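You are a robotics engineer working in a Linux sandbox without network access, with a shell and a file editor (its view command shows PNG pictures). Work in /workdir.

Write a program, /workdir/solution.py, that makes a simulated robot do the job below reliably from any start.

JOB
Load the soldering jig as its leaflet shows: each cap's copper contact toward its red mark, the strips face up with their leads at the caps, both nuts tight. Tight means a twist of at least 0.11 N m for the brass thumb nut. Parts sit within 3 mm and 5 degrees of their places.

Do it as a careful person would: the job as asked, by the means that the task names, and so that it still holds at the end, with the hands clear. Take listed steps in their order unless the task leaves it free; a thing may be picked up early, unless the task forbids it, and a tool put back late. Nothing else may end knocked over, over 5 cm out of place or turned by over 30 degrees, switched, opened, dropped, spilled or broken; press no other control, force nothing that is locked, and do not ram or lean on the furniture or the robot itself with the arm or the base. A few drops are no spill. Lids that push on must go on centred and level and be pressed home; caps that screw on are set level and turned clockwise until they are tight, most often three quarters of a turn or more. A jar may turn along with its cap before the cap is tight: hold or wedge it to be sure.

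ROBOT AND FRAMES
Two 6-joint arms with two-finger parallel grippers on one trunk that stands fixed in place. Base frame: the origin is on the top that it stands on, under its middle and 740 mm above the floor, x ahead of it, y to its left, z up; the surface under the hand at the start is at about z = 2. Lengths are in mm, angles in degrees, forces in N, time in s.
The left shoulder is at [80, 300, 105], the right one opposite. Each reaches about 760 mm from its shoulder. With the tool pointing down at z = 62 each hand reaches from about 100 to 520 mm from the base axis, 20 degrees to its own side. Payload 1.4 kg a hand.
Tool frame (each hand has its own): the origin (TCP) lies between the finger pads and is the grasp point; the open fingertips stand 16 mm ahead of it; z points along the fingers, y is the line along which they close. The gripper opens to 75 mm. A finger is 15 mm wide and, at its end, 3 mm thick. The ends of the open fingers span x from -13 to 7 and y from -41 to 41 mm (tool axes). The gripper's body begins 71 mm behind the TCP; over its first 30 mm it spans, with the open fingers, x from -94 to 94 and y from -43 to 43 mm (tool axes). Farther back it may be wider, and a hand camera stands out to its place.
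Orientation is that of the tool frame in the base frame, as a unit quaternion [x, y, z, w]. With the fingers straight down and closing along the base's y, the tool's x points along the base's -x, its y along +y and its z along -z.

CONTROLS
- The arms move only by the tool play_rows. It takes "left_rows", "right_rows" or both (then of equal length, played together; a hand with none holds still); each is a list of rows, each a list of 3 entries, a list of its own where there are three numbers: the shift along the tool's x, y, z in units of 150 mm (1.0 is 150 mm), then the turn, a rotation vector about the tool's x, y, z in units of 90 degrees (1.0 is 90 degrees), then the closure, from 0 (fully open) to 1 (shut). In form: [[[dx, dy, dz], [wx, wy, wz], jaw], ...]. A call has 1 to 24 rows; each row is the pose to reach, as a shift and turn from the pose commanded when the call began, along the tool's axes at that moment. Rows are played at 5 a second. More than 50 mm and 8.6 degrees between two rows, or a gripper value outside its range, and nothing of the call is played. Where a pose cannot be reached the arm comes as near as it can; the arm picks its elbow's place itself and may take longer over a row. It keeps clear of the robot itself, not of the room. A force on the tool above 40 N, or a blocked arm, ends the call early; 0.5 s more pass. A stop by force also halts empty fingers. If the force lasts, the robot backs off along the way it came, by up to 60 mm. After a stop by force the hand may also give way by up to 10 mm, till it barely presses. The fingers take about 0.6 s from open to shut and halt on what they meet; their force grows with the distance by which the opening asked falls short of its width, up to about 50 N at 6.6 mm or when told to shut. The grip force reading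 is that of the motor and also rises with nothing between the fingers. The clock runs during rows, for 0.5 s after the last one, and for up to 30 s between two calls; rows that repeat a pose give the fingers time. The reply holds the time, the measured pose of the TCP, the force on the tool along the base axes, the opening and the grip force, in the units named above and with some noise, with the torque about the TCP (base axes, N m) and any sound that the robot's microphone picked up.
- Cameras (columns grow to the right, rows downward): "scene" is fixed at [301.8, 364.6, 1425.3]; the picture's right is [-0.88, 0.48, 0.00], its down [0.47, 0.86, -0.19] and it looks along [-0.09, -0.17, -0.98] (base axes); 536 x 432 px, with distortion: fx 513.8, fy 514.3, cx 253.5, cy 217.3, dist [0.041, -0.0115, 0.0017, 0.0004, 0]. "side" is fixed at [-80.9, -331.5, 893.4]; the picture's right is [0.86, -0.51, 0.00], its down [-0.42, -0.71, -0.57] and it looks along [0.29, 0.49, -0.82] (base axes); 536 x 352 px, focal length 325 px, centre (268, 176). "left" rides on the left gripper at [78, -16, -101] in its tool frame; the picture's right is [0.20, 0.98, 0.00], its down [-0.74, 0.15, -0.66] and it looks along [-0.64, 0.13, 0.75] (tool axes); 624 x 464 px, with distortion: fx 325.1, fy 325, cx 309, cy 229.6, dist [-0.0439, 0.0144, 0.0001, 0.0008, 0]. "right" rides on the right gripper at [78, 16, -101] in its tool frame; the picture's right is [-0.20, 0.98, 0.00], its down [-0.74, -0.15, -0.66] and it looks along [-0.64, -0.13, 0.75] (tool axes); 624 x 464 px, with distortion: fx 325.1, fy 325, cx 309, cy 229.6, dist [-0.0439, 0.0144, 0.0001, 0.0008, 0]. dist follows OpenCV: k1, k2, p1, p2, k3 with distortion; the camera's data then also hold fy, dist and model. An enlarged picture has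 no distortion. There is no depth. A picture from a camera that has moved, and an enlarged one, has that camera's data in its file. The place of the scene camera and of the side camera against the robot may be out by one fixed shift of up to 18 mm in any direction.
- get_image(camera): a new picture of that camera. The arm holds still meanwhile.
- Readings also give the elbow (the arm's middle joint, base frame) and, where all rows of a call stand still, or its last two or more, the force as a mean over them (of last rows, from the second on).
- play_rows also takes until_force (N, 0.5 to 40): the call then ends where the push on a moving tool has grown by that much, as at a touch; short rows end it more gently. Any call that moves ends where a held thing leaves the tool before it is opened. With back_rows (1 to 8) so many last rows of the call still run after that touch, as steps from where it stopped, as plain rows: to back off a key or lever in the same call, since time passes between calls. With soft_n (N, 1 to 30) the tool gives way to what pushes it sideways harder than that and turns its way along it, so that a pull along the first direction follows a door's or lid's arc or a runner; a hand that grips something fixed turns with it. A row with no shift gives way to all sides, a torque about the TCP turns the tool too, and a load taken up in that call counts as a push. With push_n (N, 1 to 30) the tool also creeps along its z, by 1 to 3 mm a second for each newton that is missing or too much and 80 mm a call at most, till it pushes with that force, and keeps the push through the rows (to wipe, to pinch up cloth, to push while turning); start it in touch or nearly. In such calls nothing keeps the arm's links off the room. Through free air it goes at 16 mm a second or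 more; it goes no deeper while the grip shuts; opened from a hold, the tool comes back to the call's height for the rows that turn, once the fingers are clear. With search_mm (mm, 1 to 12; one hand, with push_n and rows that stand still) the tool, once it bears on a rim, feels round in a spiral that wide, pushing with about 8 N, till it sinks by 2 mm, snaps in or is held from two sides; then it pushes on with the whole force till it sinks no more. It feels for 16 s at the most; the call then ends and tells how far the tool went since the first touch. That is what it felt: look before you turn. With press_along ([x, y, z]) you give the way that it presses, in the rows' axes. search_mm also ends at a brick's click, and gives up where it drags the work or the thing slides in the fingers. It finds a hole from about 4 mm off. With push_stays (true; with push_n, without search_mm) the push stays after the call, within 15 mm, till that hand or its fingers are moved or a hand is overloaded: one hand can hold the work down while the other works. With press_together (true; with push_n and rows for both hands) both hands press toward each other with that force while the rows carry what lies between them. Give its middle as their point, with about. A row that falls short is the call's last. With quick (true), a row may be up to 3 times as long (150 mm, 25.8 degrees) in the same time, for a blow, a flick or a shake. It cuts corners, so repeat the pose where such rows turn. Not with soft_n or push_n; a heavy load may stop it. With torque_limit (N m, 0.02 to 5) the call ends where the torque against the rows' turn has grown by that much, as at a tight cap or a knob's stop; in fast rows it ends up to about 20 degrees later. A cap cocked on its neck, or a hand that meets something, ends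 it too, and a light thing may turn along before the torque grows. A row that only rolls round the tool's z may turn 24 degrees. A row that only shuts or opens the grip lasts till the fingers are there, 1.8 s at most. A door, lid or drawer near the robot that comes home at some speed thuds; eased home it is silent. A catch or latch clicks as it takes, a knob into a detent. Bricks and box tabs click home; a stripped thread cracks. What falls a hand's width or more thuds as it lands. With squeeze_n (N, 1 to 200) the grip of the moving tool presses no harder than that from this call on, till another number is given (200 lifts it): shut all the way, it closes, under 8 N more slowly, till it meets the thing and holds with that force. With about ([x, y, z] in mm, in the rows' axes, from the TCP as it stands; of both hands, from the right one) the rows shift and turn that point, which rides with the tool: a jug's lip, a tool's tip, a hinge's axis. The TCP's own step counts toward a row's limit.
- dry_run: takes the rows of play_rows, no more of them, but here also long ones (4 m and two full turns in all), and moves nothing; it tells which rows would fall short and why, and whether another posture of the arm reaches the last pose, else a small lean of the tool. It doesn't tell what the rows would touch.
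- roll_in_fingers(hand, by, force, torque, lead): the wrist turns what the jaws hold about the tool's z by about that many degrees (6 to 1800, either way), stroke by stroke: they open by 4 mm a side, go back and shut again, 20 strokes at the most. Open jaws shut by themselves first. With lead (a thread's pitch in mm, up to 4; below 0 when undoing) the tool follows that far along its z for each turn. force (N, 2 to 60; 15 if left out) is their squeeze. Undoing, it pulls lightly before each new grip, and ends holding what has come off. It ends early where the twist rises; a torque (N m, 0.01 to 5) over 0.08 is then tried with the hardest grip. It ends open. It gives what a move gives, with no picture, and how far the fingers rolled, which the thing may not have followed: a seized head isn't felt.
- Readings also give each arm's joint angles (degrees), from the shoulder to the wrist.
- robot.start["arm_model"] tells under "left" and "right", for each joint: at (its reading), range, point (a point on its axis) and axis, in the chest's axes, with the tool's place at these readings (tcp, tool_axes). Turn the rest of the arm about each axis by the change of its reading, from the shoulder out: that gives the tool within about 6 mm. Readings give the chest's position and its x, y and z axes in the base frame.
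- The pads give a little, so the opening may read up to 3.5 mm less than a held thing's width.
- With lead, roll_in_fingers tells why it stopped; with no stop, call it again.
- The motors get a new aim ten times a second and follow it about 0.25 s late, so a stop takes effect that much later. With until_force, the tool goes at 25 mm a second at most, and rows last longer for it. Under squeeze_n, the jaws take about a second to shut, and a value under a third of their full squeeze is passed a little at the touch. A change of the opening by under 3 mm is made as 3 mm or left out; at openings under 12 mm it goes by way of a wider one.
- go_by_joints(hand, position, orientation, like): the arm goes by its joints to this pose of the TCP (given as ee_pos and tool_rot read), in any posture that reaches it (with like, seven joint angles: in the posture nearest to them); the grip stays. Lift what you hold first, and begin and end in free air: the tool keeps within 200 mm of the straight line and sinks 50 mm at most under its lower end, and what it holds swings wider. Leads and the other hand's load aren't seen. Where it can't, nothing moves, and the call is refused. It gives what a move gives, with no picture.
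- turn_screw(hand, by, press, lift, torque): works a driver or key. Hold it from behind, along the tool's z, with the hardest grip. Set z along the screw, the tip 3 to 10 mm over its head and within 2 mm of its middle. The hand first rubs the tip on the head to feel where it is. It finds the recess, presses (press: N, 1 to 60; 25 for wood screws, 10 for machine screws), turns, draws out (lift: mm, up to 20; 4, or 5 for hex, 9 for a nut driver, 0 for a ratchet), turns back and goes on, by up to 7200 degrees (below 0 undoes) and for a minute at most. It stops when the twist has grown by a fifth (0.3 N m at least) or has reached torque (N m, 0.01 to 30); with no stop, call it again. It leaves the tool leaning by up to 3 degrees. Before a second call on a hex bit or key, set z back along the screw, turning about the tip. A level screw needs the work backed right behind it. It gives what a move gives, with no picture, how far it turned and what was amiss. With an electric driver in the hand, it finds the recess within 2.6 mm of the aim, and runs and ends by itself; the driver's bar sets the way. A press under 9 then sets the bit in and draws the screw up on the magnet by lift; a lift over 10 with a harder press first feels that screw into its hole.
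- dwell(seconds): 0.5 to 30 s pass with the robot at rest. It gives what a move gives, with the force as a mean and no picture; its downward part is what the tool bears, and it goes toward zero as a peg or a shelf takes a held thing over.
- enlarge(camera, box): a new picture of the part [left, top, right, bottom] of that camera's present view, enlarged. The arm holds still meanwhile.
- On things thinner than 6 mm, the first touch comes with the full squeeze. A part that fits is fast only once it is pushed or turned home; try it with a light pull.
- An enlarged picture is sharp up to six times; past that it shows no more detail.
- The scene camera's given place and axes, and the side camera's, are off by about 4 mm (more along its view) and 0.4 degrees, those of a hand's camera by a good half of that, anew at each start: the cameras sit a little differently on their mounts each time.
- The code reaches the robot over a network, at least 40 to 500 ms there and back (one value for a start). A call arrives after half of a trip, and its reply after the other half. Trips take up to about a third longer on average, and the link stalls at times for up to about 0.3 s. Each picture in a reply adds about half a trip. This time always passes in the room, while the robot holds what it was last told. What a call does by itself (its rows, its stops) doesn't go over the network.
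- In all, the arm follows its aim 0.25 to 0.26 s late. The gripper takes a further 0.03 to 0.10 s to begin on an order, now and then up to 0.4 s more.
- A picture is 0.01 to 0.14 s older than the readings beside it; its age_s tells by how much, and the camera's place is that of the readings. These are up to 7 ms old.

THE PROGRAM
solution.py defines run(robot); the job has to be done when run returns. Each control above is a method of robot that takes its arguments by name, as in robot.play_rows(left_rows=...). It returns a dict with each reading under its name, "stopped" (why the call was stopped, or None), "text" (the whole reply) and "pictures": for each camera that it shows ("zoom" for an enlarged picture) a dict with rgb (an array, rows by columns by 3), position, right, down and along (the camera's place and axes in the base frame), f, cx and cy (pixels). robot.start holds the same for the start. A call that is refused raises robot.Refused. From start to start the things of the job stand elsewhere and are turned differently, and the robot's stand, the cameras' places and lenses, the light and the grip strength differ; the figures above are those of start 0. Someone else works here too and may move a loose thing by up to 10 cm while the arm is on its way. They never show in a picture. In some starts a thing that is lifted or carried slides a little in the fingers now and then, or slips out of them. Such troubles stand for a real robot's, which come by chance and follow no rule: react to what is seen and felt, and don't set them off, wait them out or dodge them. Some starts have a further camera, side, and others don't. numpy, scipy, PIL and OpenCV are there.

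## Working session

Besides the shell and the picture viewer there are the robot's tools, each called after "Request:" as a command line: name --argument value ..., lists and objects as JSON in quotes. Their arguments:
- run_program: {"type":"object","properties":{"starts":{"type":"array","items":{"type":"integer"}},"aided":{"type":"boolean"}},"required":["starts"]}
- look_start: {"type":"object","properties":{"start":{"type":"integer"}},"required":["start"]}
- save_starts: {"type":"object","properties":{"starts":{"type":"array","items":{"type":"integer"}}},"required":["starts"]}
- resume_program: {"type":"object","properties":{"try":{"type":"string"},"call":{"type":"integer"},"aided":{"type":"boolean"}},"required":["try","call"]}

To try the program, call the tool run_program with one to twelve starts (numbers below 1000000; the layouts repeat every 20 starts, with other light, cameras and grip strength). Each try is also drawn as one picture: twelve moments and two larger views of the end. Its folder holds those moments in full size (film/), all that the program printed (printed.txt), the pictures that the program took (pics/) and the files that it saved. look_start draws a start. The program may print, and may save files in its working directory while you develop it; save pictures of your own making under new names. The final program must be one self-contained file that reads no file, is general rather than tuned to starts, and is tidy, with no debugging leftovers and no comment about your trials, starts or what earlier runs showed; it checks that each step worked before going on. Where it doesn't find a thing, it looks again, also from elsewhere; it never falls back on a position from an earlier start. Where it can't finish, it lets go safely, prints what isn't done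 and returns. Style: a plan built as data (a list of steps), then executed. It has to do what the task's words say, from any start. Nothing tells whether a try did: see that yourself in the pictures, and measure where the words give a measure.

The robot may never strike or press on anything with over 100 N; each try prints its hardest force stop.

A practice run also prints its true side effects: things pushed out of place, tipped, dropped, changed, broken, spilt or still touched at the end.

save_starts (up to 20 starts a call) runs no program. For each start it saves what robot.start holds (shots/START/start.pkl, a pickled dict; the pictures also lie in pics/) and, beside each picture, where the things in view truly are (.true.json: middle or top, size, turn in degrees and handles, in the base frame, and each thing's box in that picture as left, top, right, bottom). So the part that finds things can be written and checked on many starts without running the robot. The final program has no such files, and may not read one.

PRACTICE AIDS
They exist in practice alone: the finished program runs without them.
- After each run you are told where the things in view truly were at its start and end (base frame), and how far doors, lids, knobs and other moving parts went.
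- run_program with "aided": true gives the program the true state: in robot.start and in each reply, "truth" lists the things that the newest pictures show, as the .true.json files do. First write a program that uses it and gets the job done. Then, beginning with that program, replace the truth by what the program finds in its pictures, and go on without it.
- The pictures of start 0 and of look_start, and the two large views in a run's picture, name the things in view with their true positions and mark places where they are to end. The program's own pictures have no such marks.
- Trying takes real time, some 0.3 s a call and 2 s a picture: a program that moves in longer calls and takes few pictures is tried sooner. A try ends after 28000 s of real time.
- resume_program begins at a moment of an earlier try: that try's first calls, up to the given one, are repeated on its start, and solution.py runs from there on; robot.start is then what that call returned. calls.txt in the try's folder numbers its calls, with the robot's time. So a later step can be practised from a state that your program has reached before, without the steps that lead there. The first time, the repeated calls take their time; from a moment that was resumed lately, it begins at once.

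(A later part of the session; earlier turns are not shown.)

```bash
cd /workdir; cat src/1_geom.py src/2_shapes.py
```

```text
"""Load the soldering jig: caps, keeper plate, strips, pressure bar and nuts.

The scene camera gives the layout. Each arm calibrates itself on the jig with its own
camera, and every part is measured again before it is taken, while it is held and after
it is let go. Lengths are in mm, angles in degrees, poses are 4 x 4 matrices.
"""
import contextlib
import functools
import itertools
import math
from dataclasses import dataclass, replace

import cv2
import numpy as np
from numpy.linalg import inv, norm
from scipy.optimize import least_squares
from scipy.spatial.transform import Rotation


class Trouble(Exception):
    """A step did not go as planned."""


class NoWay(Trouble):
    """A move was not begun, since nothing leads there safely."""


class Stopped(Trouble):
    """The robot ended a move early."""


# ---------------------------------------------------------------------------- geometry

UP = np.array([0., 0, 1])


def pose(shift=(0, 0, 0), turn=(0, 0, 0)):
    T = np.eye(4)
    T[:3, :3] = cv2.Rodrigues(np.radians(np.asarray(turn, float)))[0]
    T[:3, 3] = shift
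    return T


def flat(x=0, y=0, z=0, yaw=0):
    return pose((x, y, z), (0, 0, yaw))


def raised(T, height):
    return flat(z=height) @ T


def turn_of(T):
    return np.degrees(Rotation.from_matrix(T[:3, :3]).as_rotvec())


def yaw_of(T):
    return math.degrees(math.atan2(T[1, 0], T[0, 0]))


def tilt_of(T):
    return math.degrees(math.acos(min(1, T[2, 2])))


def levelled(T):
    return flat(*T[:3, 3], yaw_of(T))


def apply(T, points):
    return np.asarray(points, float) @ T[:3, :3].T + T[:3, 3]


def unit(v):
    return v / (norm(v, axis=-1, keepdims=True) + 1e-9)


def grid(xs, ys, zs):
    return np.array(list(itertools.product(xs, ys, zs)), float)


def rings(*radii):
    return np.array([(r * math.cos(a), r * math.sin(a), 0) for r in radii for a in np.arange(0, 6.2, .26)])


def hand_pose(tip, yaw=0, pitch=0, lean=0):
    """Fingers down, camera toward -x before the yaw; a positive pitch lowers the camera."""
    return (flat(*tip, yaw) @ pose(turn=(0, -pitch, 0)) @ pose(turn=(lean, 0, 0))
            @ np.diag([-1., 1, -1, 1]))


# ------------------------------------------------------------------------------ shapes

COLOURS = dict(
    mat=(58, 85, 65), table=(135, 120, 115), wood=(144, 102, 61), rail=(80, 45, 34),
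    red=(155, 35, 29), black=(39, 35, 34), steel=(160, 135, 132), blue=(36, 68, 135),
    copper=(115, 62, 48), navy=(22, 44, 92), white=(195, 180, 178), led=(190, 170, 80),
    yellow=(180, 125, 32), brass=(170, 105, 42), knurl=(55, 62, 18), hole=(35, 28, 12),
    paper=(190, 180, 170), dim_brass=(95, 58, 20))
LOG_COLOURS = {name: np.log(np.array(rgb) + 12.) for name, rgb in COLOURS.items()}
# Things lie on the mat or on the table, and brass mirrors either the light or the gripper.
LOOKS = (dict(LOG_COLOURS, ground=LOG_COLOURS["mat"]),
         dict(LOG_COLOURS, ground=LOG_COLOURS["table"], brass=LOG_COLOURS["dim_brass"]))


@dataclass
class Solid:
    """An upright box (half sizes) or cylinder (radius), perhaps with round holes."""
    colour: str
    centre: tuple
    half: tuple
    radius: float
    z: tuple
    holes: tuple = ()
    sharp: bool = True      # whether its outline is good for measuring

    def shifted(self, shift):
        return replace(self, centre=self.centre + shift[:2], z=self.z + shift[2])

    def upturned(self, height):
        """The solid after half a turn about y that keeps a model of this height in its place."""
        return replace(self, centre=np.multiply(self.centre, (-1, 1)), z=height - np.flip(self.z),
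                       holes=[(-x, y, radius) for x, y, radius in self.holes])

    def padded(self, margin):
        return replace(self, radius=self.radius + margin, z=np.add(self.z, span(margin)))


def box(colour, x, y, z, **more):
    return Solid(colour, (sum(x) / 2, sum(y) / 2), (abs(x[1] - x[0]) / 2, abs(y[1] - y[0]) / 2),
                 0, z, **more)


def disc(colour, x, y, radius, z, **more):
    return Solid(colour, (x, y), (0, 0), radius, z, **more)


def span(half, middle=0):
    return middle - half, middle + half


def footprint(solids):
    """Length and width of a model's main body."""
    return 2 * (np.array(solids[0].half) + solids[0].radius)


# The jig's origin is on the table under its middle pocket; the red marks are toward -x.
LANE_PITCH = 52
LANES = [LANE_PITCH * i for i in (2, 1, 0, -1, -2)]
MAT_TOP, BOARD_TOP, RACK_TOP, RAIL_TOP, PIN_TOP, STUD_TOP = 2, 14, 24, 25, 33, 57.7
BAR_TOP, THREAD_TOP, THREAD_LEAD = 40.6, 46.2, 1.
PIN_Y, STUD_X, STUD_Y = 138, 54, 135
TEETH = np.reshape([124.1, *(y + s * 5.5 for y in LANES for s in (1, -1)), -124.1], (-1, 2))
JIG = [
    box("wood", (-39.8, 201.5), span(159.8), (MAT_TOP, BOARD_TOP)),
    box("rail", (-29.2, 25), span(150), (BOARD_TOP, 16.4), holes=[(0, y, 21.35) for y in LANES]),
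    box("rail", (25, 63.8), span(146), (BOARD_TOP, RAIL_TOP)),
    box("rail", (164.2, 185.8), span(132), (BOARD_TOP, RAIL_TOP)),
    box("black", (28.4, 29.6), span(124.1), (RAIL_TOP, 27.7)),
    box("black", (180.4, 183.9), span(124.1), (RAIL_TOP, 27.7)),
    box("paper", (189, 199), span(100), (BOARD_TOP, 14.1), sharp=False),
    *(box("black", x, y, (RAIL_TOP, 27)) for x in ((29.6, 40), (168, 180.4)) for y in TEETH),
    *(box("red", (-37.1, -31.1), span(5, y), (BOARD_TOP, 14.1)) for y in LANES),
    *(disc("steel", 0, s * PIN_Y, 2.5, (16.4, PIN_TOP), sharp=False) for s in (1, -1)),
    *(disc("steel", STUD_X, s * STUD_Y, 3, (RAIL_TOP, STUD_TOP), sharp=False) for s in (1, -1))]

# Each part has its origin in its underside and, in its seat, the axes of the jig.
CAP = [
    disc("blue", 0, 0, 20.9, (0, 1.7)),
    disc("blue", 0, 0, 19.9, (1.7, 3.5)),
    box("navy", span(6.3), span(13), (1.7, 12.25), sharp=False),
    box("blue", span(6.3), span(13), (12.25, 12.3)),
    disc("navy", 0, 0, 17.8, (3.5, 3.55), sharp=False),
    box("copper", (-14.5, -9.6), span(6.1), (3.9, 4.2)),
    box("steel", (13.8, 14.5), (-8.2, .7), (4, 4.3)),
    *(box("copper", (s * .1, s * 3), (-s * 9.35, -s * 13.3), (12.3, 12.35)) for s in (1, -1))]
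PLATE = [
    box("steel", (-36, 22), span(148), (0, 1.5),
        holes=[(0, y, 17.35) for y in LANES] + [(0, s * PIN_Y, 3.55) for s in (1, -1)]),
    box("black", (-34.2, -24.2), span(29.6), (1.5, 21.5))]
UPTURNED_CAP = [s.upturned(12.3) for s in CAP[:3]]
UPTURNED_PLATE = [s.upturned(21.5) for s in PLATE]
STRIP = [
    box("white", span(75), span(5.32), (1.55, 1.6)),
    *(disc("led", x, 0, 1.3, (2.2, 2.3)) for x in (-30, -8, 14, 36, 58)),
    box("red", (-100, -76), (-8, -5), (3, 4), sharp=False),
    box("black", (-100, -76), (5, 8), (3, 4), sharp=False)]
BAR = [
    box("yellow", span(7), span(147), (0, 14)),
    *(disc("hole", 0, s * STUD_Y, 3.6, (14, 14.05)) for s in (1, -1))]
NUT = [
    disc("knurl", 0, 0, 12.7, (0, 12.9), sharp=False),
    disc("brass", 0, 0, 12.6, (12.9, 13)),
    disc("hole", 0, 0, 3.2, (13, 13.05))]
HELD_NUT = [disc("hole", 0, 0, 12.8, (4, 12.6))]      # its top mirrors the gripper
UPTURNED_NUT = [*(s.shifted(-4 * UP) for s in NUT[:2]), NUT[2]]
# On its rim a nut has its collar toward x. The wheel is its true shape, the boxes a rough one.
NUT_ON_RIM = [box("knurl", span(4.5), span(12.7), (0, 22)), box("brass", span(4.5), span(11), (22, 26))]
WHEEL = [disc("brass", 0, 0, 12.6, span(4.4)),
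         *(disc("knurl", 0, 0, 12.7, span(.05, z)) for z in span(4.45))]
WHEEL_ON_RIM = pose(12.7 * UP, (0, 90, 0))
RACK = [
    box("wood", (-64, 57), span(80), (MAT_TOP, 8)),
    *(box("wood", span(4, x), span(76), (8, RACK_TOP)) for x in (-51, 45))]

# The leaflet stands like a tent; its origin is the middle of its front foot.
LEAFLET_WIDTH, LEAFLET_DEPTH, LEAFLET_HEIGHT, LEAFLET_RIDGE = 420, 193, 265, 135
LEAFLET, LEAFLET_CORE = (
    [box("paper", (LEAFLET_RIDGE * i / 12 - margin, LEAFLET_DEPTH + margin),
         span(LEAFLET_WIDTH / 2 + margin + 2), (0, LEAFLET_HEIGHT * (i + 1) / 12 + margin - 3))
     for i in range(12)] for margin in (8, -15))
# Keep-out zones: the robot's own post and feet, and all that stands beyond the jig's mat.
ROBOT = [disc("black", 0, 0, 50, (0, 900)), *(disc("black", 60, s * 300, 55, (0, 170)) for s in (1, -1))]
NEIGHBOURS = [
    box("black", (195, 500), (483, 900), (0, 102)),
    box("black", (-15, 500), (-500, -900), (0, 40)),
    box("black", (10, 500), (-680, -900), (0, 170)),
    box("black", (240, 500), (-490, -900), (0, 275)),
    box("black", (470, 600), span(900), (0, 900))]
```

```bash
cd /workdir; cat src/3_vision.py
```

```text
# ------------------------------------------------------------------------------ vision

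NEAR, FAR = (10, 6, 4, 2), (24, 18, 13, 9, 6, 4, 2)     # pixels to look for an edge, round by round


def colour_evidence(log, colour):
    """From 0 where the colour surely is not to 1 where it is; shade counts less than hue."""
    change = log - LOG_COLOURS[colour].astype(np.float32)
    light = change.mean(-1)
    return np.exp(-(((change - light[..., None]) ** 2).sum(-1) / .25 ** 2 + (light / .45) ** 2) / 2)


class Picture:
    """An image with its camera's pose; `hidden` marks the pixels that the gripper covers."""

    def __init__(self, data):
        self.rgb = np.asarray(data["rgb"])
        self.pose = np.eye(4)
        axes = np.column_stack([data["right"], data["down"], data["along"]])
        self.pose[:3, :3] = Rotation.from_matrix(axes).as_matrix()
        self.pose[:3, 3] = data["position"]
        self.focal = np.array([data["f"], data.get("fy", data["f"])])
        self.middle = np.array([data["cx"], data["cy"]])
        self.dist = data.get("dist", np.zeros(5))
        self.size = np.array(self.rgb.shape[1::-1])
        self.hidden = np.zeros(self.rgb.shape[:2], np.uint8)
        self.log = np.log(cv2.GaussianBlur(self.rgb.astype(np.float32), (0, 0), .6) + 12)
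        coarse = self.log[::4, ::4]
        red, green, blue = coarse.transpose(2, 0, 1)
        mat = coarse[(green > red + .12) & (green > blue + .03)]
        self.cast = np.float32(np.median(mat, 0) - LOG_COLOURS["mat"] if len(mat) > 100 else 0)

    @property
    def eye(self):
        return self.pose[:3, 3]

    def depth(self, points):
        return (points - self.eye) @ self.pose[:3, 2]

    def project(self, points):
        d = (points - self.eye) @ self.pose[:3, :3]
        x, y = (d[..., i] / np.maximum(d[..., 2], 1e-3) for i in (0, 1))
        k1, k2, p1, p2, k3 = self.dist
        r = np.minimum(x * x + y * y, 2.5)
        g = 1 + r * (k1 + r * (k2 + r * k3))
        return self.middle + self.focal * np.stack(
            [x * g + 2 * p1 * x * y + p2 * (r + 2 * x * x),
             y * g + p1 * (r + 2 * y * y) + 2 * p2 * x * y], -1)

    def shows(self, points):
        uv = self.project(points)
        inside = ((uv > 3) & (uv < self.size - 4)).all(-1) & (self.depth(points) > 20)
        u, v = uv[inside].astype(int).T
        inside[inside] = self.hidden[v, u] == 0
        return inside

    def cover(self, cloud):
        """Hide what lies behind these balls (x, y, z, radius)."""
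        radii = (cloud[:, 3] + 8) * self.focal[0] / self.depth(cloud[:, :3])
        for (u, v), radius in zip(self.project(cloud[:, :3]), radii):
            cv2.circle(self.hidden, (int(u), int(v)), int(radius), 1, -1)

    def cover_unchanged(self, before):
        """Hide what looks the same as in an earlier picture of the same view."""
        change = cv2.GaussianBlur(self.log - before.log, (0, 0), 2)
        self.hidden = (abs(change - np.median(change, (0, 1))).max(2) < .05).astype(np.uint8)

    def box_around(self, points):
        """A box to enlarge, in the picture's own proportions, that holds these points."""
        uv = self.project(np.asarray(points, float))
        half = self.size / 2 * np.clip((np.ptp(uv, axis=0) / self.size).max(), 1 / 6, 1)
        middle = np.clip((uv.min(0) + uv.max(0)) / 2, half, self.size - half)
        return [int(v) for v in (*(middle - half), *(middle + half))]

    def sample(self, image, uv):
        uv = uv.astype(np.float32)
        return cv2.remap(image, uv[..., 0], uv[..., 1], cv2.INTER_LINEAR,
                         borderMode=cv2.BORDER_REPLICATE)

    def colours(self, points):
        """Logarithms of the colours at these points, freed of the picture's cast."""
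        return self.sample(self.log, self.project(points)[None])[0] - self.cast


def ray_hits(solid, eye, rays):
    """How far along each ray the solid is met (infinity for a miss)."""
    def slab(i, low, high):
        step = np.where(abs(rays[:, i]) < 1e-9, 1e-9, rays[:, i])
        a, b = (low - eye[i]) / step, (high - eye[i]) / step
        return np.minimum(a, b), np.maximum(a, b)

    def tube(x, y, radius):
        e = eye[:2] - (x, y)
        a, b = (rays[:, :2] ** 2).sum(1) + 1e-12, rays[:, :2] @ e
        root = np.sqrt(np.maximum(b * b - a * (e @ e - radius ** 2), 0))
        return (-b - root) / a, (-b + root) / a

    spans = [slab(2, *solid.z)]
    if solid.radius:
        spans.append(tube(*solid.centre, solid.radius))
    else:
        spans += [slab(i, *span(solid.half[i], solid.centre[i])) for i in (0, 1)]
    near, far = np.max([s[0] for s in spans], 0), np.min([s[1] for s in spans], 0)
    for hole in solid.holes:
        a, b = tube(*hole)
        near = np.where((a < near) & (near < b), b, near)
    return np.where((near < far) & (near > 0), near, np.inf)


def first_hits(bodies, eye, rays):
    """Index and distance of the first solid on each ray; the last index is the ground."""
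    reach = [ray_hits(solid, apply(inv(T), eye), rays @ T[:3, :3])
             for solids, T in bodies for solid in solids] + [np.full(len(rays), 1e6)]
    return np.argmin(reach, 0), np.min(reach, 0)


def levels(bodies, points, side=1):
    """Heights at which the upright lines through the points meet bodies, from above or below."""
    eye = np.array([*points[:, :2].mean(0), side * 1e5])
    return (1 - first_hits(bodies, eye, points * (1, 1, 0) - eye)[1]) * eye[2]


def outline(solid, eye, step):
    """Points on the solid's outline as seen from the eye, with their outward normals."""
    points, normals = [], []
    if not solid.radius:
        for n in np.array([(1, 0), (0, 1), (-1, 0), (0, -1)]):
            along = n[::-1] * solid.half
            t = np.linspace(-1, 1, max(2, int(2 * norm(along) / step)) + 2)[1:-1, None]
            points.append(solid.centre + n * solid.half + t * along)
            normals.append(np.tile(n, (len(t), 1)))
    rims = [(*solid.centre, solid.radius, 1)] if solid.radius else []
    for x, y, radius, sign in rims + [(*hole, -1) for hole in solid.holes]:
        a = np.linspace(0, 2 * np.pi, max(10, int(6.3 * radius / step)), endpoint=False)
        ring = np.column_stack([np.cos(a), np.sin(a)])
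        points.append((x, y) + radius * ring)
        normals.append(sign * ring)
    points, normals = np.vstack(points), np.vstack(normals)
    facing = ((eye[:2] - points) * normals).sum(1) > 0
    levels = np.where(facing == (eye[2] > solid.z[0]), *solid.z)
    return np.c_[points, levels], np.c_[normals, np.zeros(len(points))]


@dataclass
class Edges:
    """Edge points of a model in one picture and the changes of colour expected across them."""
    points: np.ndarray      # in the model's frame
    uv: np.ndarray
    normals: np.ndarray     # in the picture, pointing outward
    changes: np.ndarray     # one alternative for each of the looks


def visible_edges(picture, solids, T, others=(), pixels=4):
    eye = apply(inv(T), picture.eye)
    step = pixels * norm(eye) / picture.focal[0]
    parts = [(i, *outline(s, eye, step)) for i, s in enumerate(solids) if s.sharp]
    owner = np.concatenate([np.full(len(p), i) for i, p, _ in parts])
    points, normals = (np.vstack([part[k] for part in parts]) for k in (1, 2))
    shown = picture.shows(apply(T, points))
    owner, points, normals = owner[shown], points[shown], normals[shown]

    world, rays = apply(T, points), apply(T, points) - picture.eye
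    tangents = np.cross((0, 0, 1), normals) @ T[:3, :3].T
    outward = unit(np.cross(rays, tangents))
    outward *= np.sign((outward * (normals @ T[:3, :3].T)).sum(1))[:, None]
    uv, depth = picture.project(world), picture.depth(world)
    across = unit(picture.project(world + .1 * tangents) - uv)[:, ::-1] * (1, -1)
    across *= np.sign((across * (picture.project(world + .1 * outward) - uv)).sum(1))[:, None]

    bodies = [(solids, T), *others]
    aside = outward * (1.5 * depth / picture.focal[0])[:, None]
    index, reach = first_hits(bodies, picture.eye, np.vstack([rays - aside, rays + aside]))
    inner, outer = np.split(index, 2)
    names = [s.colour for body, _ in bodies for s in body]
    tints = np.array([[look[name] for name in names + ["ground"]] for look in LOOKS])
    changes = (tints[:, outer] - tints[:, inner]).transpose(1, 0, 2)
    good = ((inner == owner) & (norm(changes[:, 0], axis=1) > .1)
            & (np.split(reach, 2)[1] > 1 - 4 / depth))
    return Edges(points[good], uv[good], across[good], unit(changes[good]))


def match_edges(picture, edges, reach):
    """Offset in pixels from each edge point to the edge in the image, and whether one is there."""
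    steps = np.arange(-reach - 2, reach + 2.1, .5)
    line = edges.uv[:, None] + steps[:, None] * edges.normals[:, None]
    beside = (edges.normals[:, ::-1] * (1, -1))[:, None]
    profile = sum(picture.sample(picture.log, line + k * beside) for k in (-1.5, 0, 1.5)) / 3
    change = profile[:, 6:] - profile[:, :-6]
    strength = np.einsum("nsc,nkc->nsk", change, edges.changes).max(2)
    peak = strength > .55 * (norm(change, axis=2) + .03)
    peak[:, [0, -1]] = False
    peak[:, 1:-1] &= (strength[:, 1:-1] >= strength[:, :-2]) & (strength[:, 1:-1] > strength[:, 2:])
    score = peak * np.minimum(strength, .35 + .3 * strength) * np.exp(-.6 * (steps[3:-3] / reach) ** 2)
    rows, best = np.arange(len(score)), score.argmax(1).clip(1, score.shape[1] - 2)
    found = (score[rows, best] > 0) & (strength[rows, best] > .12)

    window = np.exp(profile[rows[:, None], best[:, None] + np.arange(-1, 8)])
    rise = window[:, -1] - window[:, 0]
    share = ((window - window[:, :1]) * rise[:, None]).sum((1, 2)) / ((rise ** 2).sum(1) + 1e-6)
    return steps[best + 3] + np.clip(2.25 - share / 2, -1, 1), found


@dataclass
class Fit:
    pose: np.ndarray
    matched: int = 0        # edge points that were found, and those that were not
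    missed: int = 1

    @property
    def share(self):
        return self.matched / (self.matched + self.missed)

    def score(self):
        return self.matched - self.missed

    def good(self, share=.5, count=25):
        return self.share >= share and self.matched >= count


def fit_edges(pictures, edges_of, start, guess, pivot, spread, reaches):
    """The pose near `guess` that lays a model's edges on those in the pictures.

    It is tied to `start` by `spread`, the likely shifts and turns in the axes of `pivot`.
    """
    spread, carried = np.asarray(spread, float), inv(pivot) @ start
    change = inv(pivot) @ guess @ inv(carried)
    x = np.r_[change[:3, 3], turn_of(change)]

    def moved(x):
        return pivot @ pose(x[:3], x[3:]) @ carried

    for reach in reaches:
        pairs, expected = [], 0
        for picture in pictures:
            edges = edges_of(picture, moved(x))
            if len(edges.uv):
                offset, found = match_edges(picture, edges, reach)
                target = edges.uv + offset[:, None] * edges.normals
                pairs.append((picture, edges.points[found], target[found], edges.normals[found]))
                expected += len(found)
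        if not pairs:
            return Fit(start)

        def misses(x):
            return np.concatenate([((p.project(apply(moved(x), X)) - target) * n).sum(1)
                                   for p, X, target, n in pairs])

        for i in range(4):
            r = misses(x)
            J = np.column_stack([(misses(x + 1e-3 * e) - r) / 1e-3 for e in np.eye(6)])
            w = 1 / (1 + (r / max(.5, reach / (3 + 1.5 * i))) ** 2) ** 2
            x = x - np.linalg.solve(J.T @ (J * w[:, None]) + np.diag(spread ** -2),
                                    J.T @ (w * r) + x / spread ** 2)
    scale = np.concatenate([p.focal[0] / p.depth(apply(start, X)) for p, X, _, _ in pairs])
    matched = int((abs(misses(x)) < np.maximum(1.2, .35 * scale)).sum())
    return Fit(moved(x), matched, expected - matched)


def slide_edges(picture, edges_of, poses, reach):
    """The best of the given poses, and the same shifted by up to `reach` px to fit the picture."""
    smooth = cv2.GaussianBlur(picture.log, (0, 0), 1.3)
    stride = 1 if reach < 16 else 2
    slopes = np.dstack([cv2.copyMakeBorder(cv2.Sobel(smooth, -1, *d) / 8, *[reach] * 4, 0)
                        for d in ((1, 0), (0, 1))])
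    best, choice = -np.inf, (poses[0], poses[0])
    for T in poses:
        edges = edges_of(picture, T)
        if not len(edges.uv):
            continue
        weights = np.einsum("nd,nkc->ndck", edges.normals, edges.changes).reshape(-1, 6, 2)
        votes = sum(
            (slopes[v:v + 2 * reach + 1:stride, u:u + 2 * reach + 1:stride] @ w).max(2).clip(-.02, .06)
            for (u, v), w in zip(edges.uv.round().astype(int), weights.astype(np.float32)))
        if votes.max() > best:
            shift = np.array(np.unravel_index(votes.argmax(), votes.shape))[::-1] * stride - reach
            depth = picture.depth(apply(T, edges.points)).mean()
            best, choice = votes.max(), (T, pose(picture.pose[:3, :2] @ (shift * depth / picture.focal)) @ T)
    return choice


def locate(pictures, solids, start, spread, others=(), search=0, turns=(0,), pivot=None,
           reaches=(5, 3, 2)):
    """Fit a model, first looking `search` mm and the given turns around `start`."""
    def edges_of(picture, T, pixels=4):
        return visible_edges(picture, solids, T, others, pixels)

    first_start = start  #DBG
    guess, pivot = start, start if pivot is None else pivot
    if search:
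        first = pictures[0]
        reach = int(search * first.focal[0] / norm(first.eye - start[:3, 3])) + 2
        start, guess = slide_edges(first, lambda p, T: edges_of(p, T, 7),
                                   [pivot @ flat(yaw=a) @ inv(pivot) @ start for a in turns], reach)
    fit = fit_edges(pictures, edges_of, start, guess, pivot, spread, reaches)
    dev_fit(pictures, edges_of, fit, solids, dict(start=first_start, spread=spread, others=others, search=search, turns=turns, pivot=pivot, reaches=reaches))  #DBG
    return fit


def best_lane(pictures, solids, fit, spread, others, pivot=None):
    """A row of holes also fits one hole off, so try the neighbouring places too."""
    fits = [locate(pictures, solids, fit.pose @ flat(y=y), spread, others, pivot=pivot, reaches=NEAR)
            for y in (-LANE_PITCH, 0, LANE_PITCH)]
    return max([fit, *(other for other in fits if other.matched > fit.matched / 2)], key=Fit.score)


class TopView:
    """Pictures laid onto a level plane, with the mat's colour as the reference for the rest."""

    def __init__(self, pictures, frame, corners, height, cell):
        self.frame, self.cell, self.corner = frame, cell, np.array(corners)[:, 0]
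        x, y = np.meshgrid(*(np.arange(*ends, cell) for ends in corners))
        points = apply(frame, np.dstack([x, y, np.full(x.shape, height)]))
        self.log = np.zeros((*x.shape, 3), np.float32)
        self.known = np.zeros(x.shape, bool)
        for picture in pictures:
            shown = picture.shows(points) & ~self.known
            self.log[shown] = (picture.sample(picture.log, picture.project(points)) - picture.cast)[shown]
            self.known |= shown

    def evidence(self, colour):
        return colour_evidence(self.log, colour) * self.known

    def find(self, solids, colours, turns, count):
        """The best (score, pose) where the model's colours show inside and not around it."""
        radius = int((max(norm(np.abs(s.centre) + s.half) + s.radius for s in solids) + 10) / self.cell)
        axis = self.cell * np.arange(-radius, radius + 1)
        index, _ = first_hits([(solids, np.eye(4))], 1e5 * UP, grid(axis, axis, [-1e5]))
        names = np.array([s.colour for s in solids] + [""])[index].reshape(len(axis), -1).T
        ring = cv2.getStructuringElement(cv2.MORPH_ELLIPSE, (2 * round(7 / self.cell) + 1,) * 2)
        layers = []
        for colour in colours:
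            inside = (names == colour).astype(np.float32)
            around = cv2.dilate(inside, ring) - inside
            layers.append((self.evidence(colour), inside / inside.sum() - around / around.sum()))
        best, yaws = np.full(self.known.shape, -1.), np.zeros(self.known.shape)
        for yaw in turns:
            turn = cv2.getRotationMatrix2D((radius, radius), -float(yaw), 1)
            score = np.mean([cv2.filter2D(image, -1, cv2.warpAffine(mask, turn, mask.shape), borderType=0)
                             for image, mask in layers], 0)
            yaws[score > best] = yaw
            best = np.maximum(best, score)
        found = []
        for _ in range(count):
            row, col = np.unravel_index(best.argmax(), best.shape)
            place = flat(*self.corner + self.cell * np.array([col, row]), 0, yaws[row, col])
            found.append((best[row, col], self.frame @ place))
            size = footprint(solids) / self.cell + 4
            body = cv2.boxPoints(((float(col), float(row)), size, yaws[row, col]))
            cv2.fillConvexPoly(best, body.round().astype(np.int32), -1)
        return found
```

```bash
cd /workdir; cat src/4_arm.py
```

```text
# -------------------------------------------------------------------------------- arms
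# A hand's frame is the tool frame moved to the fingertips. Joints are counted as azimuth,
# shoulder, elbow, wrist pitch, wrist yaw and roll.

SIDES = dict(left=1, right=-1)
JOINT_LOW = np.array([-148, -88, 25, -88, -88, -118])
JOINT_HIGH = np.array([148, 118, 175, 88, 88, 118])
JOINT_FRICTION = np.array([.07, .22, .12, .45, .45, .45])    # how far a joint trails its aim
JOINT_STIFFNESS = np.array([250, 400, 350, 15, 15, 10])       # N m a radian
SHAKE = np.outer((3, -3, 2.4, -2.4, 1.8, -1.8, 1.2, -1.2, .6, 0), JOINT_FRICTION * (1, 1, -1, -1, 1, 1))
FLEX = .08      # mm a newton that the fingertips give upward without the readings showing it
TIP_AHEAD, FULL_OPENING = 16, 75
LINKS = (((0, 1, 0), (20, 0, 0)), ((0, 1, 0), (0, 0, 264)), ((0, 1, 0), (245, 0, 60)),
         ((0, 0, 1), (74, 0, 0)), ((1, 0, 0), (0, 0, 0)))
WRIST_TO_HAND = pose((166.3 + TIP_AHEAD, 0, -44), (0, 90, 0))

# Cross-sections (z, x range, y range) of a finger, from its pad, and of the parts behind it.
FINGER = ((.4, (-5.8, 5.6), (0, 2.8)), (-11.5, (-16.5, 5.6), (0, 5)), (-25, (-27, 6), (0, 7.6)),
          (-66, (-45, 10), (0, 23)), (-87, (-45, 12), (0, 26)))
PALM = ((-84, (-96, 12), span(72)), (-125, (-96, 12), span(72)))
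WRIST = ((-125, (-96, 12), span(45)), (-190, (-110, 10), span(45)))
FINGER_OUTLINE = np.array([(5.3, 7.2, -24.5), (5.5, 2.6, .3), (4.7, 0, 0), (-5.6, 0, 0), (-16, 0, -11.5)])


def shoulder(side):
    return np.array([60., 300 * SIDES[side], 105])


def link_frames(side, joints):
    frames = [flat(*shoulder(side), joints[0])]
    for (axis, offset), angle in zip(LINKS, joints[1:] - (0, 90, 0, 0, 0)):
        frames.append(frames[-1] @ pose(offset, np.multiply(axis, angle)))
    return frames + [frames[-1] @ WRIST_TO_HAND]


def joints_for(side, hand):
    """Inverse kinematics; out of reach, the elbow comes out straighter than its limit."""
    wrist = hand @ inv(WRIST_TO_HAND)
    centre, along = wrist[:3, 3] - shoulder(side), wrist[:3, 0]
    azimuth = math.atan2(centre[1], centre[0])
    ahead, aside, up = along @ flat(yaw=math.degrees(azimuth))[:3, :3]
    slope = math.atan2(ahead, up) % (2 * math.pi)
    r, h = norm(centre[:2]) - 20 - 74 * math.sin(slope), centre[2] - 74 * math.cos(slope)
    upper, fore = 264, math.hypot(245, 60)
    bend = math.acos(np.clip((r * r + h * h - upper ** 2 - fore ** 2) / (2 * upper * fore), -1, 1))
    lift = math.atan2(r, h) - math.atan2(fore * math.sin(bend), upper + fore * math.cos(bend))
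    elbow = bend + math.atan2(60, 245)
    joints = np.degrees([azimuth, lift, elbow, slope - lift - elbow, math.asin(np.clip(aside, -1, 1)), 0])
    unrolled = link_frames(side, joints)[-1]
    joints[5] = yaw_of(inv(unrolled) @ hand)
    return joints


def spring(side, joints, force):
    """How far the joints must be aimed beyond their place for the fingertips to push so."""
    frames = link_frames(side, joints)
    axes = [(0, 0, 1), *(axis for axis, _ in LINKS)]
    torques = [T[:3, :3] @ axis @ np.cross((frames[-1] - T)[:3, 3], force) for T, axis in zip(frames, axes)]
    return np.degrees(torques / JOINT_STIFFNESS / 1000)


def joint_margin(joints):
    return min((joints - JOINT_LOW).min(), (JOINT_HIGH - joints).min())


def section_corners(sections):
    return np.array([[(x, y, z) for x, y in itertools.product(xs, ys)] for z, xs, ys in sections], float)


def gripper_corners(opening):
    """For either finger and for the palm, the corners of each cross-section."""
    finger = section_corners(FINGER) + (0, opening / 2, 0)
    return [finger, finger * (1, -1, 1), section_corners(PALM)]


def finger_edges(picture, T):
    """The silhouettes of the fully open fingertips."""
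    parts = []
    for sign in (1, -1):
        corners = (FINGER_OUTLINE + (0, FULL_OPENING / 2, 0)) * (1, sign, 1)
        middle = picture.project(apply(T, corners.mean(0)))
        for a, b, count in zip(corners, corners[1:], (14, 3, 8, 8)):
            points = np.linspace(a, b, count + 2)[1:-1]
            uv = picture.project(apply(T, points))
            across = unit(uv[-1] - uv[0])[::-1] * (1, -1)
            parts.append((points, uv, np.tile(across * np.sign(across @ (uv[0] - middle)), (count, 1))))
    points, uv, normals = (np.vstack(column) for column in zip(*parts))
    changes = unit(np.array([LOG_COLOURS[c] - LOG_COLOURS["black"] for c in ("mat", "table")]))
    return Edges(points, uv, normals, np.tile(changes, (len(uv), 1, 1)))


class Calibration:
    """Where a hand truly is for given joint readings, learnt from its sightings of the jig."""
    # base shift and tilt, joint offsets, joint sag under gravity, hand shift and turn
    SPREAD = np.array([12, 12, 6, .3, .3, *[2] * 6, .5, 1, 3, 3, 4, 4, 4, .4, .4, .4])
    NOISE = np.array([.7, .7, .7, .17, .17, .17])

    def __init__(self, side):
        self.side, self.values, self.sightings = side, np.zeros(len(self.SPREAD)), []
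        self.local = np.eye(4)      # what the latest sighting left unexplained

    def terms(self, joints, values):
        upper, fore, hand = np.radians(np.cumsum(joints[1:4]))
        yaw = math.radians(joints[4])
        wrist_load = .22 * math.sin(hand) * math.cos(yaw)
        elbow_load = wrist_load + .55 * math.sin(fore - .2)
        loads = (elbow_load + .8 * math.sin(upper), elbow_load, wrist_load,
                 -.12 * math.cos(hand) * math.sin(yaw))
        base = pose(shoulder(self.side) + values[:3], (*values[3:5], 0)) @ pose(-shoulder(self.side))
        return base, values[5:11] + (0, *values[11:15] * loads, 0), pose(values[15:18], values[18:])

    def predicted(self, joints, values):
        base, offsets, tool = self.terms(joints, values)
        return base @ link_frames(self.side, joints + offsets)[-1] @ tool

    def hand(self, joints):
        return self.predicted(joints, self.values) @ self.local

    def joints(self, hand):
        base, _, tool = self.terms(np.zeros(6), self.values)
        joints = true = joints_for(self.side, inv(base) @ hand @ inv(tool @ self.local))
        for _ in range(2):
            joints = true - self.terms(joints, self.values)[1]
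        return joints

    def misses(self, values):
        changes = [inv(seen) @ self.predicted(joints, values) for joints, seen in self.sightings]
        return np.array([np.r_[T[:3, 3], turn_of(T)] / self.NOISE for T in changes])

    def learn(self, joints, hand):
        """Take in a sighting from a new posture, and drop any that the others contradict."""
        fresh = all(abs(other - joints).max() > 12 for other, _ in self.sightings)
        if fresh:
            self.sightings.append((joints, hand))
        while fresh:
            self.values = least_squares(
                lambda values: np.r_[self.misses(values).ravel(), values / self.SPREAD],
                self.values, x_scale=self.SPREAD, max_nfev=8, loss="soft_l1", f_scale=2).x
            errors = norm(self.misses(self.values), axis=1)
            note("      learnt", errors, level=2)  #DBG
            fresh = len(errors) > 3 and errors.max() > 9
            if fresh:
                del self.sightings[errors.argmax()]
        self.local = inv(self.predicted(joints, self.values)) @ hand


class Arm:
    """One arm, moved and read in the world frame."""

    def __init__(self, robot, side):
        self.robot, self.side, self.calibration = robot, side, Calibration(side)
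        self.jaw, self.idle, self.bias = 0., 0., np.zeros(6)
        self.read(robot.start)
        self.forget_aim()
        self.mount = self.given_mount = inv(self.reading) @ Picture(robot.start["pictures"][side]).pose

    @property
    def hand(self):
        return self.calibration.hand(self.joints)

    @property
    def unloaded_hand(self):
        """Where the fingertips are while they bear on something, the arm's give allowed for."""
        return raised(self.hand, FLEX * max(0, self.force[2] - self.idle))

    def read(self, reply):
        tool = pose(reply[f"{self.side}_ee_pos"])
        tool[:3, :3] = Rotation.from_quat(reply[f"{self.side}_tool_rot"]).as_matrix()
        self.reading = tool @ flat(z=TIP_AHEAD)
        self.joints = joints_for(self.side, self.reading)
        self.width = reply[f"{self.side}_gripper_width"]
        self.force = np.array(reply.get(f"{self.side}_mean force", reply[f"{self.side}_contact_force"]))
        self.torque = np.array(reply[f"{self.side}_wrist_torque"])
        self.reply = reply

    def forget_aim(self):
        """After a stop of either arm, rows count from about where the hand is."""
        self.aim, self.aim_known = self.reading, False
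        self.target, self.trail = self.joints, np.zeros(6)

    def restore_aim(self):
        """In free air: state the aim outright, so that rows count from a known pose."""
        if not self.aim_known:
            joints = np.clip(self.joints, JOINT_LOW + 1, JOINT_HIGH - 1)
            self.aim = link_frames(self.side, joints)[-1]
            tool = self.aim @ flat(z=-TIP_AHEAD)
            self.read(self.robot.go_by_joints(
                hand=self.side, position=tool[:3, 3].tolist(), like=self.reply[f"{self.side}_joint angles"],
                orientation=Rotation.from_matrix(tool[:3, :3]).as_quat().tolist()))
            self.aim_known = True

    def set_out(self):
        """Before a long move: drop what held only at the last place."""
        self.calibration.local, self.bias = np.eye(4), np.zeros(6)
        self.restore_aim()

    def play(self, aims, **options):
        """Send poses, as the robot reckons them, as rows."""
        back = flat(z=-TIP_AHEAD)
        for first in range(0, len(aims), 24):
            batch = aims[first:first + 24]
            changes = [inv(self.aim @ back) @ T @ back for T in batch]
            rows = [[(T[:3, 3] / 150).tolist(), (turn_of(T) / 90).tolist(), self.jaw] for T in changes]
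            self.read(self.robot.play_rows(**{f"{self.side}_rows": rows}, **options))
            self.aim = batch[-1]
            dev_trace(self, options)  #DBG
            if self.reply["stopped"] or any("out of reach" in key for key in self.reply):
                note("   STOPPED", self.side, self.reply["stopped"], [k for k in self.reply if "reach" in k])  #DBG
                self.forget_aim()
                raise Stopped(f"the {self.side} arm stopped: {self.reply['stopped'] or 'out of reach'}")

    def follow(self, route, step=35, rest=2, shake=False, **options):
        """Go through joint readings, leading each joint by its friction.

        A shake at the end, which dies away, leaves each joint free of its friction.
        """
        if min(map(joint_margin, route)) < -.5:
            raise Trouble(f"a pose is out of the {self.side} arm's reach")
        aims, command = [], joints_for(self.side, self.aim)
        for joints in route:
            self.trail = np.clip(self.trail + 5 * (joints - self.target), -JOINT_FRICTION, JOINT_FRICTION)
            goal = np.clip(joints + self.bias + self.trail, JOINT_LOW + .3, JOINT_HIGH - .3)
            aims += self.rows_between(command, goal, step)
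            self.target, command = joints, goal
        if shake:
            self.trail = np.zeros(6)
            aims += [link_frames(self.side, self.target + self.bias + swing)[-1] for swing in SHAKE]
        self.play(aims + aims[-1:] * rest, **options)

    def rows_between(self, start, goal, step):
        for count in itertools.count(1):
            aims = [link_frames(self.side, q)[-1] for q in np.linspace(start, goal, count + 1)]
            if all(norm((inv(A) @ B)[:3, 3]) < step and norm(turn_of(inv(A) @ B)) < 7.5
                   for A, B in zip(aims, aims[1:])):
                return aims[1:]

    def line(self, hand, step=8, **options):
        """Move the fingertips straight to a pose."""
        start = self.hand
        change = inv(start) @ hand
        count = int(max(norm(change[:3, 3]) / step, norm(turn_of(change)) / 5)) + 1
        shares = np.linspace(0, 1, count + 1)[1:]
        poses = [start @ pose(change[:3, 3] * t, turn_of(change) * t) for t in shares]
        self.follow([self.calibration.joints(T) for T in poses], **options)

    def within_reach(self, hand):
        """The pose, drawn toward the shoulder as far as the arm's reach demands."""
        inward = unit((shoulder(self.side) - hand[:3, 3]) * (1, 1, 0))
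        best, choice = -np.inf, hand
        for T in (pose(way * inward) @ hand for way in range(0, 120, 3)):
            margin = joint_margin(self.calibration.joints(T))
            if margin > 1:
                return T
            if margin > best + .2:
                best, choice = margin, T
        return choice

    def lift(self, height, step=6):
        self.line(self.within_reach(raised(self.hand, height)), step)

    def press(self, steps, **options):
        """In touch with something: go through (pose, force) pairs."""
        route = [self.calibration.joints(T) for T, _ in steps]
        self.follow([q + spring(self.side, q, force) for q, (_, force) in zip(route, steps)], **options)

    def settle(self, hand, within=1., reach=0, tries=5):
        """Move to a pose until the fingertips, and points `reach` mm from them, are that near."""
        for _ in range(tries):
            self.line(hand, rest=1, shake=True)
            self.bias = np.clip(self.bias + .3 * (self.target - self.joints), -.5, .5)
            change = inv(hand) @ self.hand
            note("      settle", self.hand[:3, 3] - hand[:3, 3], turn_of(change), level=2)  #DBG
            if norm(change[:3, 3]) + reach * math.radians(norm(turn_of(change))) < within:
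                break

    def touch_down(self, depth, step=1.2, force=5):
        """Lower the hand until it bears on something; its pose at first touch, or None."""
        start, self.idle = self.calibration.hand(self.target), np.clip(self.force[2], -1, 2)
        for drop in np.arange(step, depth + step, step):
            self.follow([self.calibration.joints(raised(start, -drop))], rest=3)
            note("      down", drop, self.hand[2, 3] - start[2, 3] + drop, self.force, level=2)  #DBG
            if self.force[2] - self.idle > force:
                return self.unloaded_hand
        return None

    def set_opening(self, width, squeeze=200):
        self.jaw = float(np.clip(1 - width / FULL_OPENING, 0, 1))
        self.play([self.aim] * (2 if width else 5), squeeze_n=squeeze)

    def adopt(self, data):
        """A picture from this hand's camera, placed in the world and with the gripper masked."""
        picture = Picture(data)
        self.joints = joints_for(self.side, picture.pose @ inv(self.given_mount))
        picture.pose = self.mount
        for corners in gripper_corners(self.width):
            for near, far in zip(corners, corners[1:]):
                hull = cv2.convexHull(picture.project(np.vstack([near, far])).round().astype(np.int32))
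                cv2.fillConvexPoly(picture.hidden, hull, 1)
        picture.hidden = cv2.dilate(picture.hidden, np.ones((7, 7), np.uint8))
        picture.pose = self.hand @ self.mount
        return picture

    def look(self):
        return self.adopt(self.robot.get_image(camera=self.side)["pictures"][self.side])

    def look_closer(self, picture, points):
        box = picture.box_around(points)
        return self.adopt(self.robot.enlarge(camera=self.side, box=box)["pictures"]["zoom"])

    def find_fingertips(self):
        """Correct the camera's place on the hand by where it sees the open fingers."""
        wide = self.look()
        hand = self.hand
        close = self.look_closer(wide, apply(hand, [(0, -56, -25), (0, 56, -25), (0, 0, 8)]))
        wide.pose = close.pose = hand @ self.mount
        fit = Fit(slide_edges(wide, finger_edges, [hand], 16)[1])
        for picture in (wide, close):
            fit = fit_edges([picture], finger_edges, hand, fit.pose, hand, (3, 3, 3, .01, .01, .01), (5, 3))
        note("fingertips", self.side, (inv(hand) @ fit.pose)[:3, 3], fit.share)  #DBG
        if fit.good(.6):
            self.mount = inv(fit.pose) @ close.pose
        return fit.good(.6)
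```

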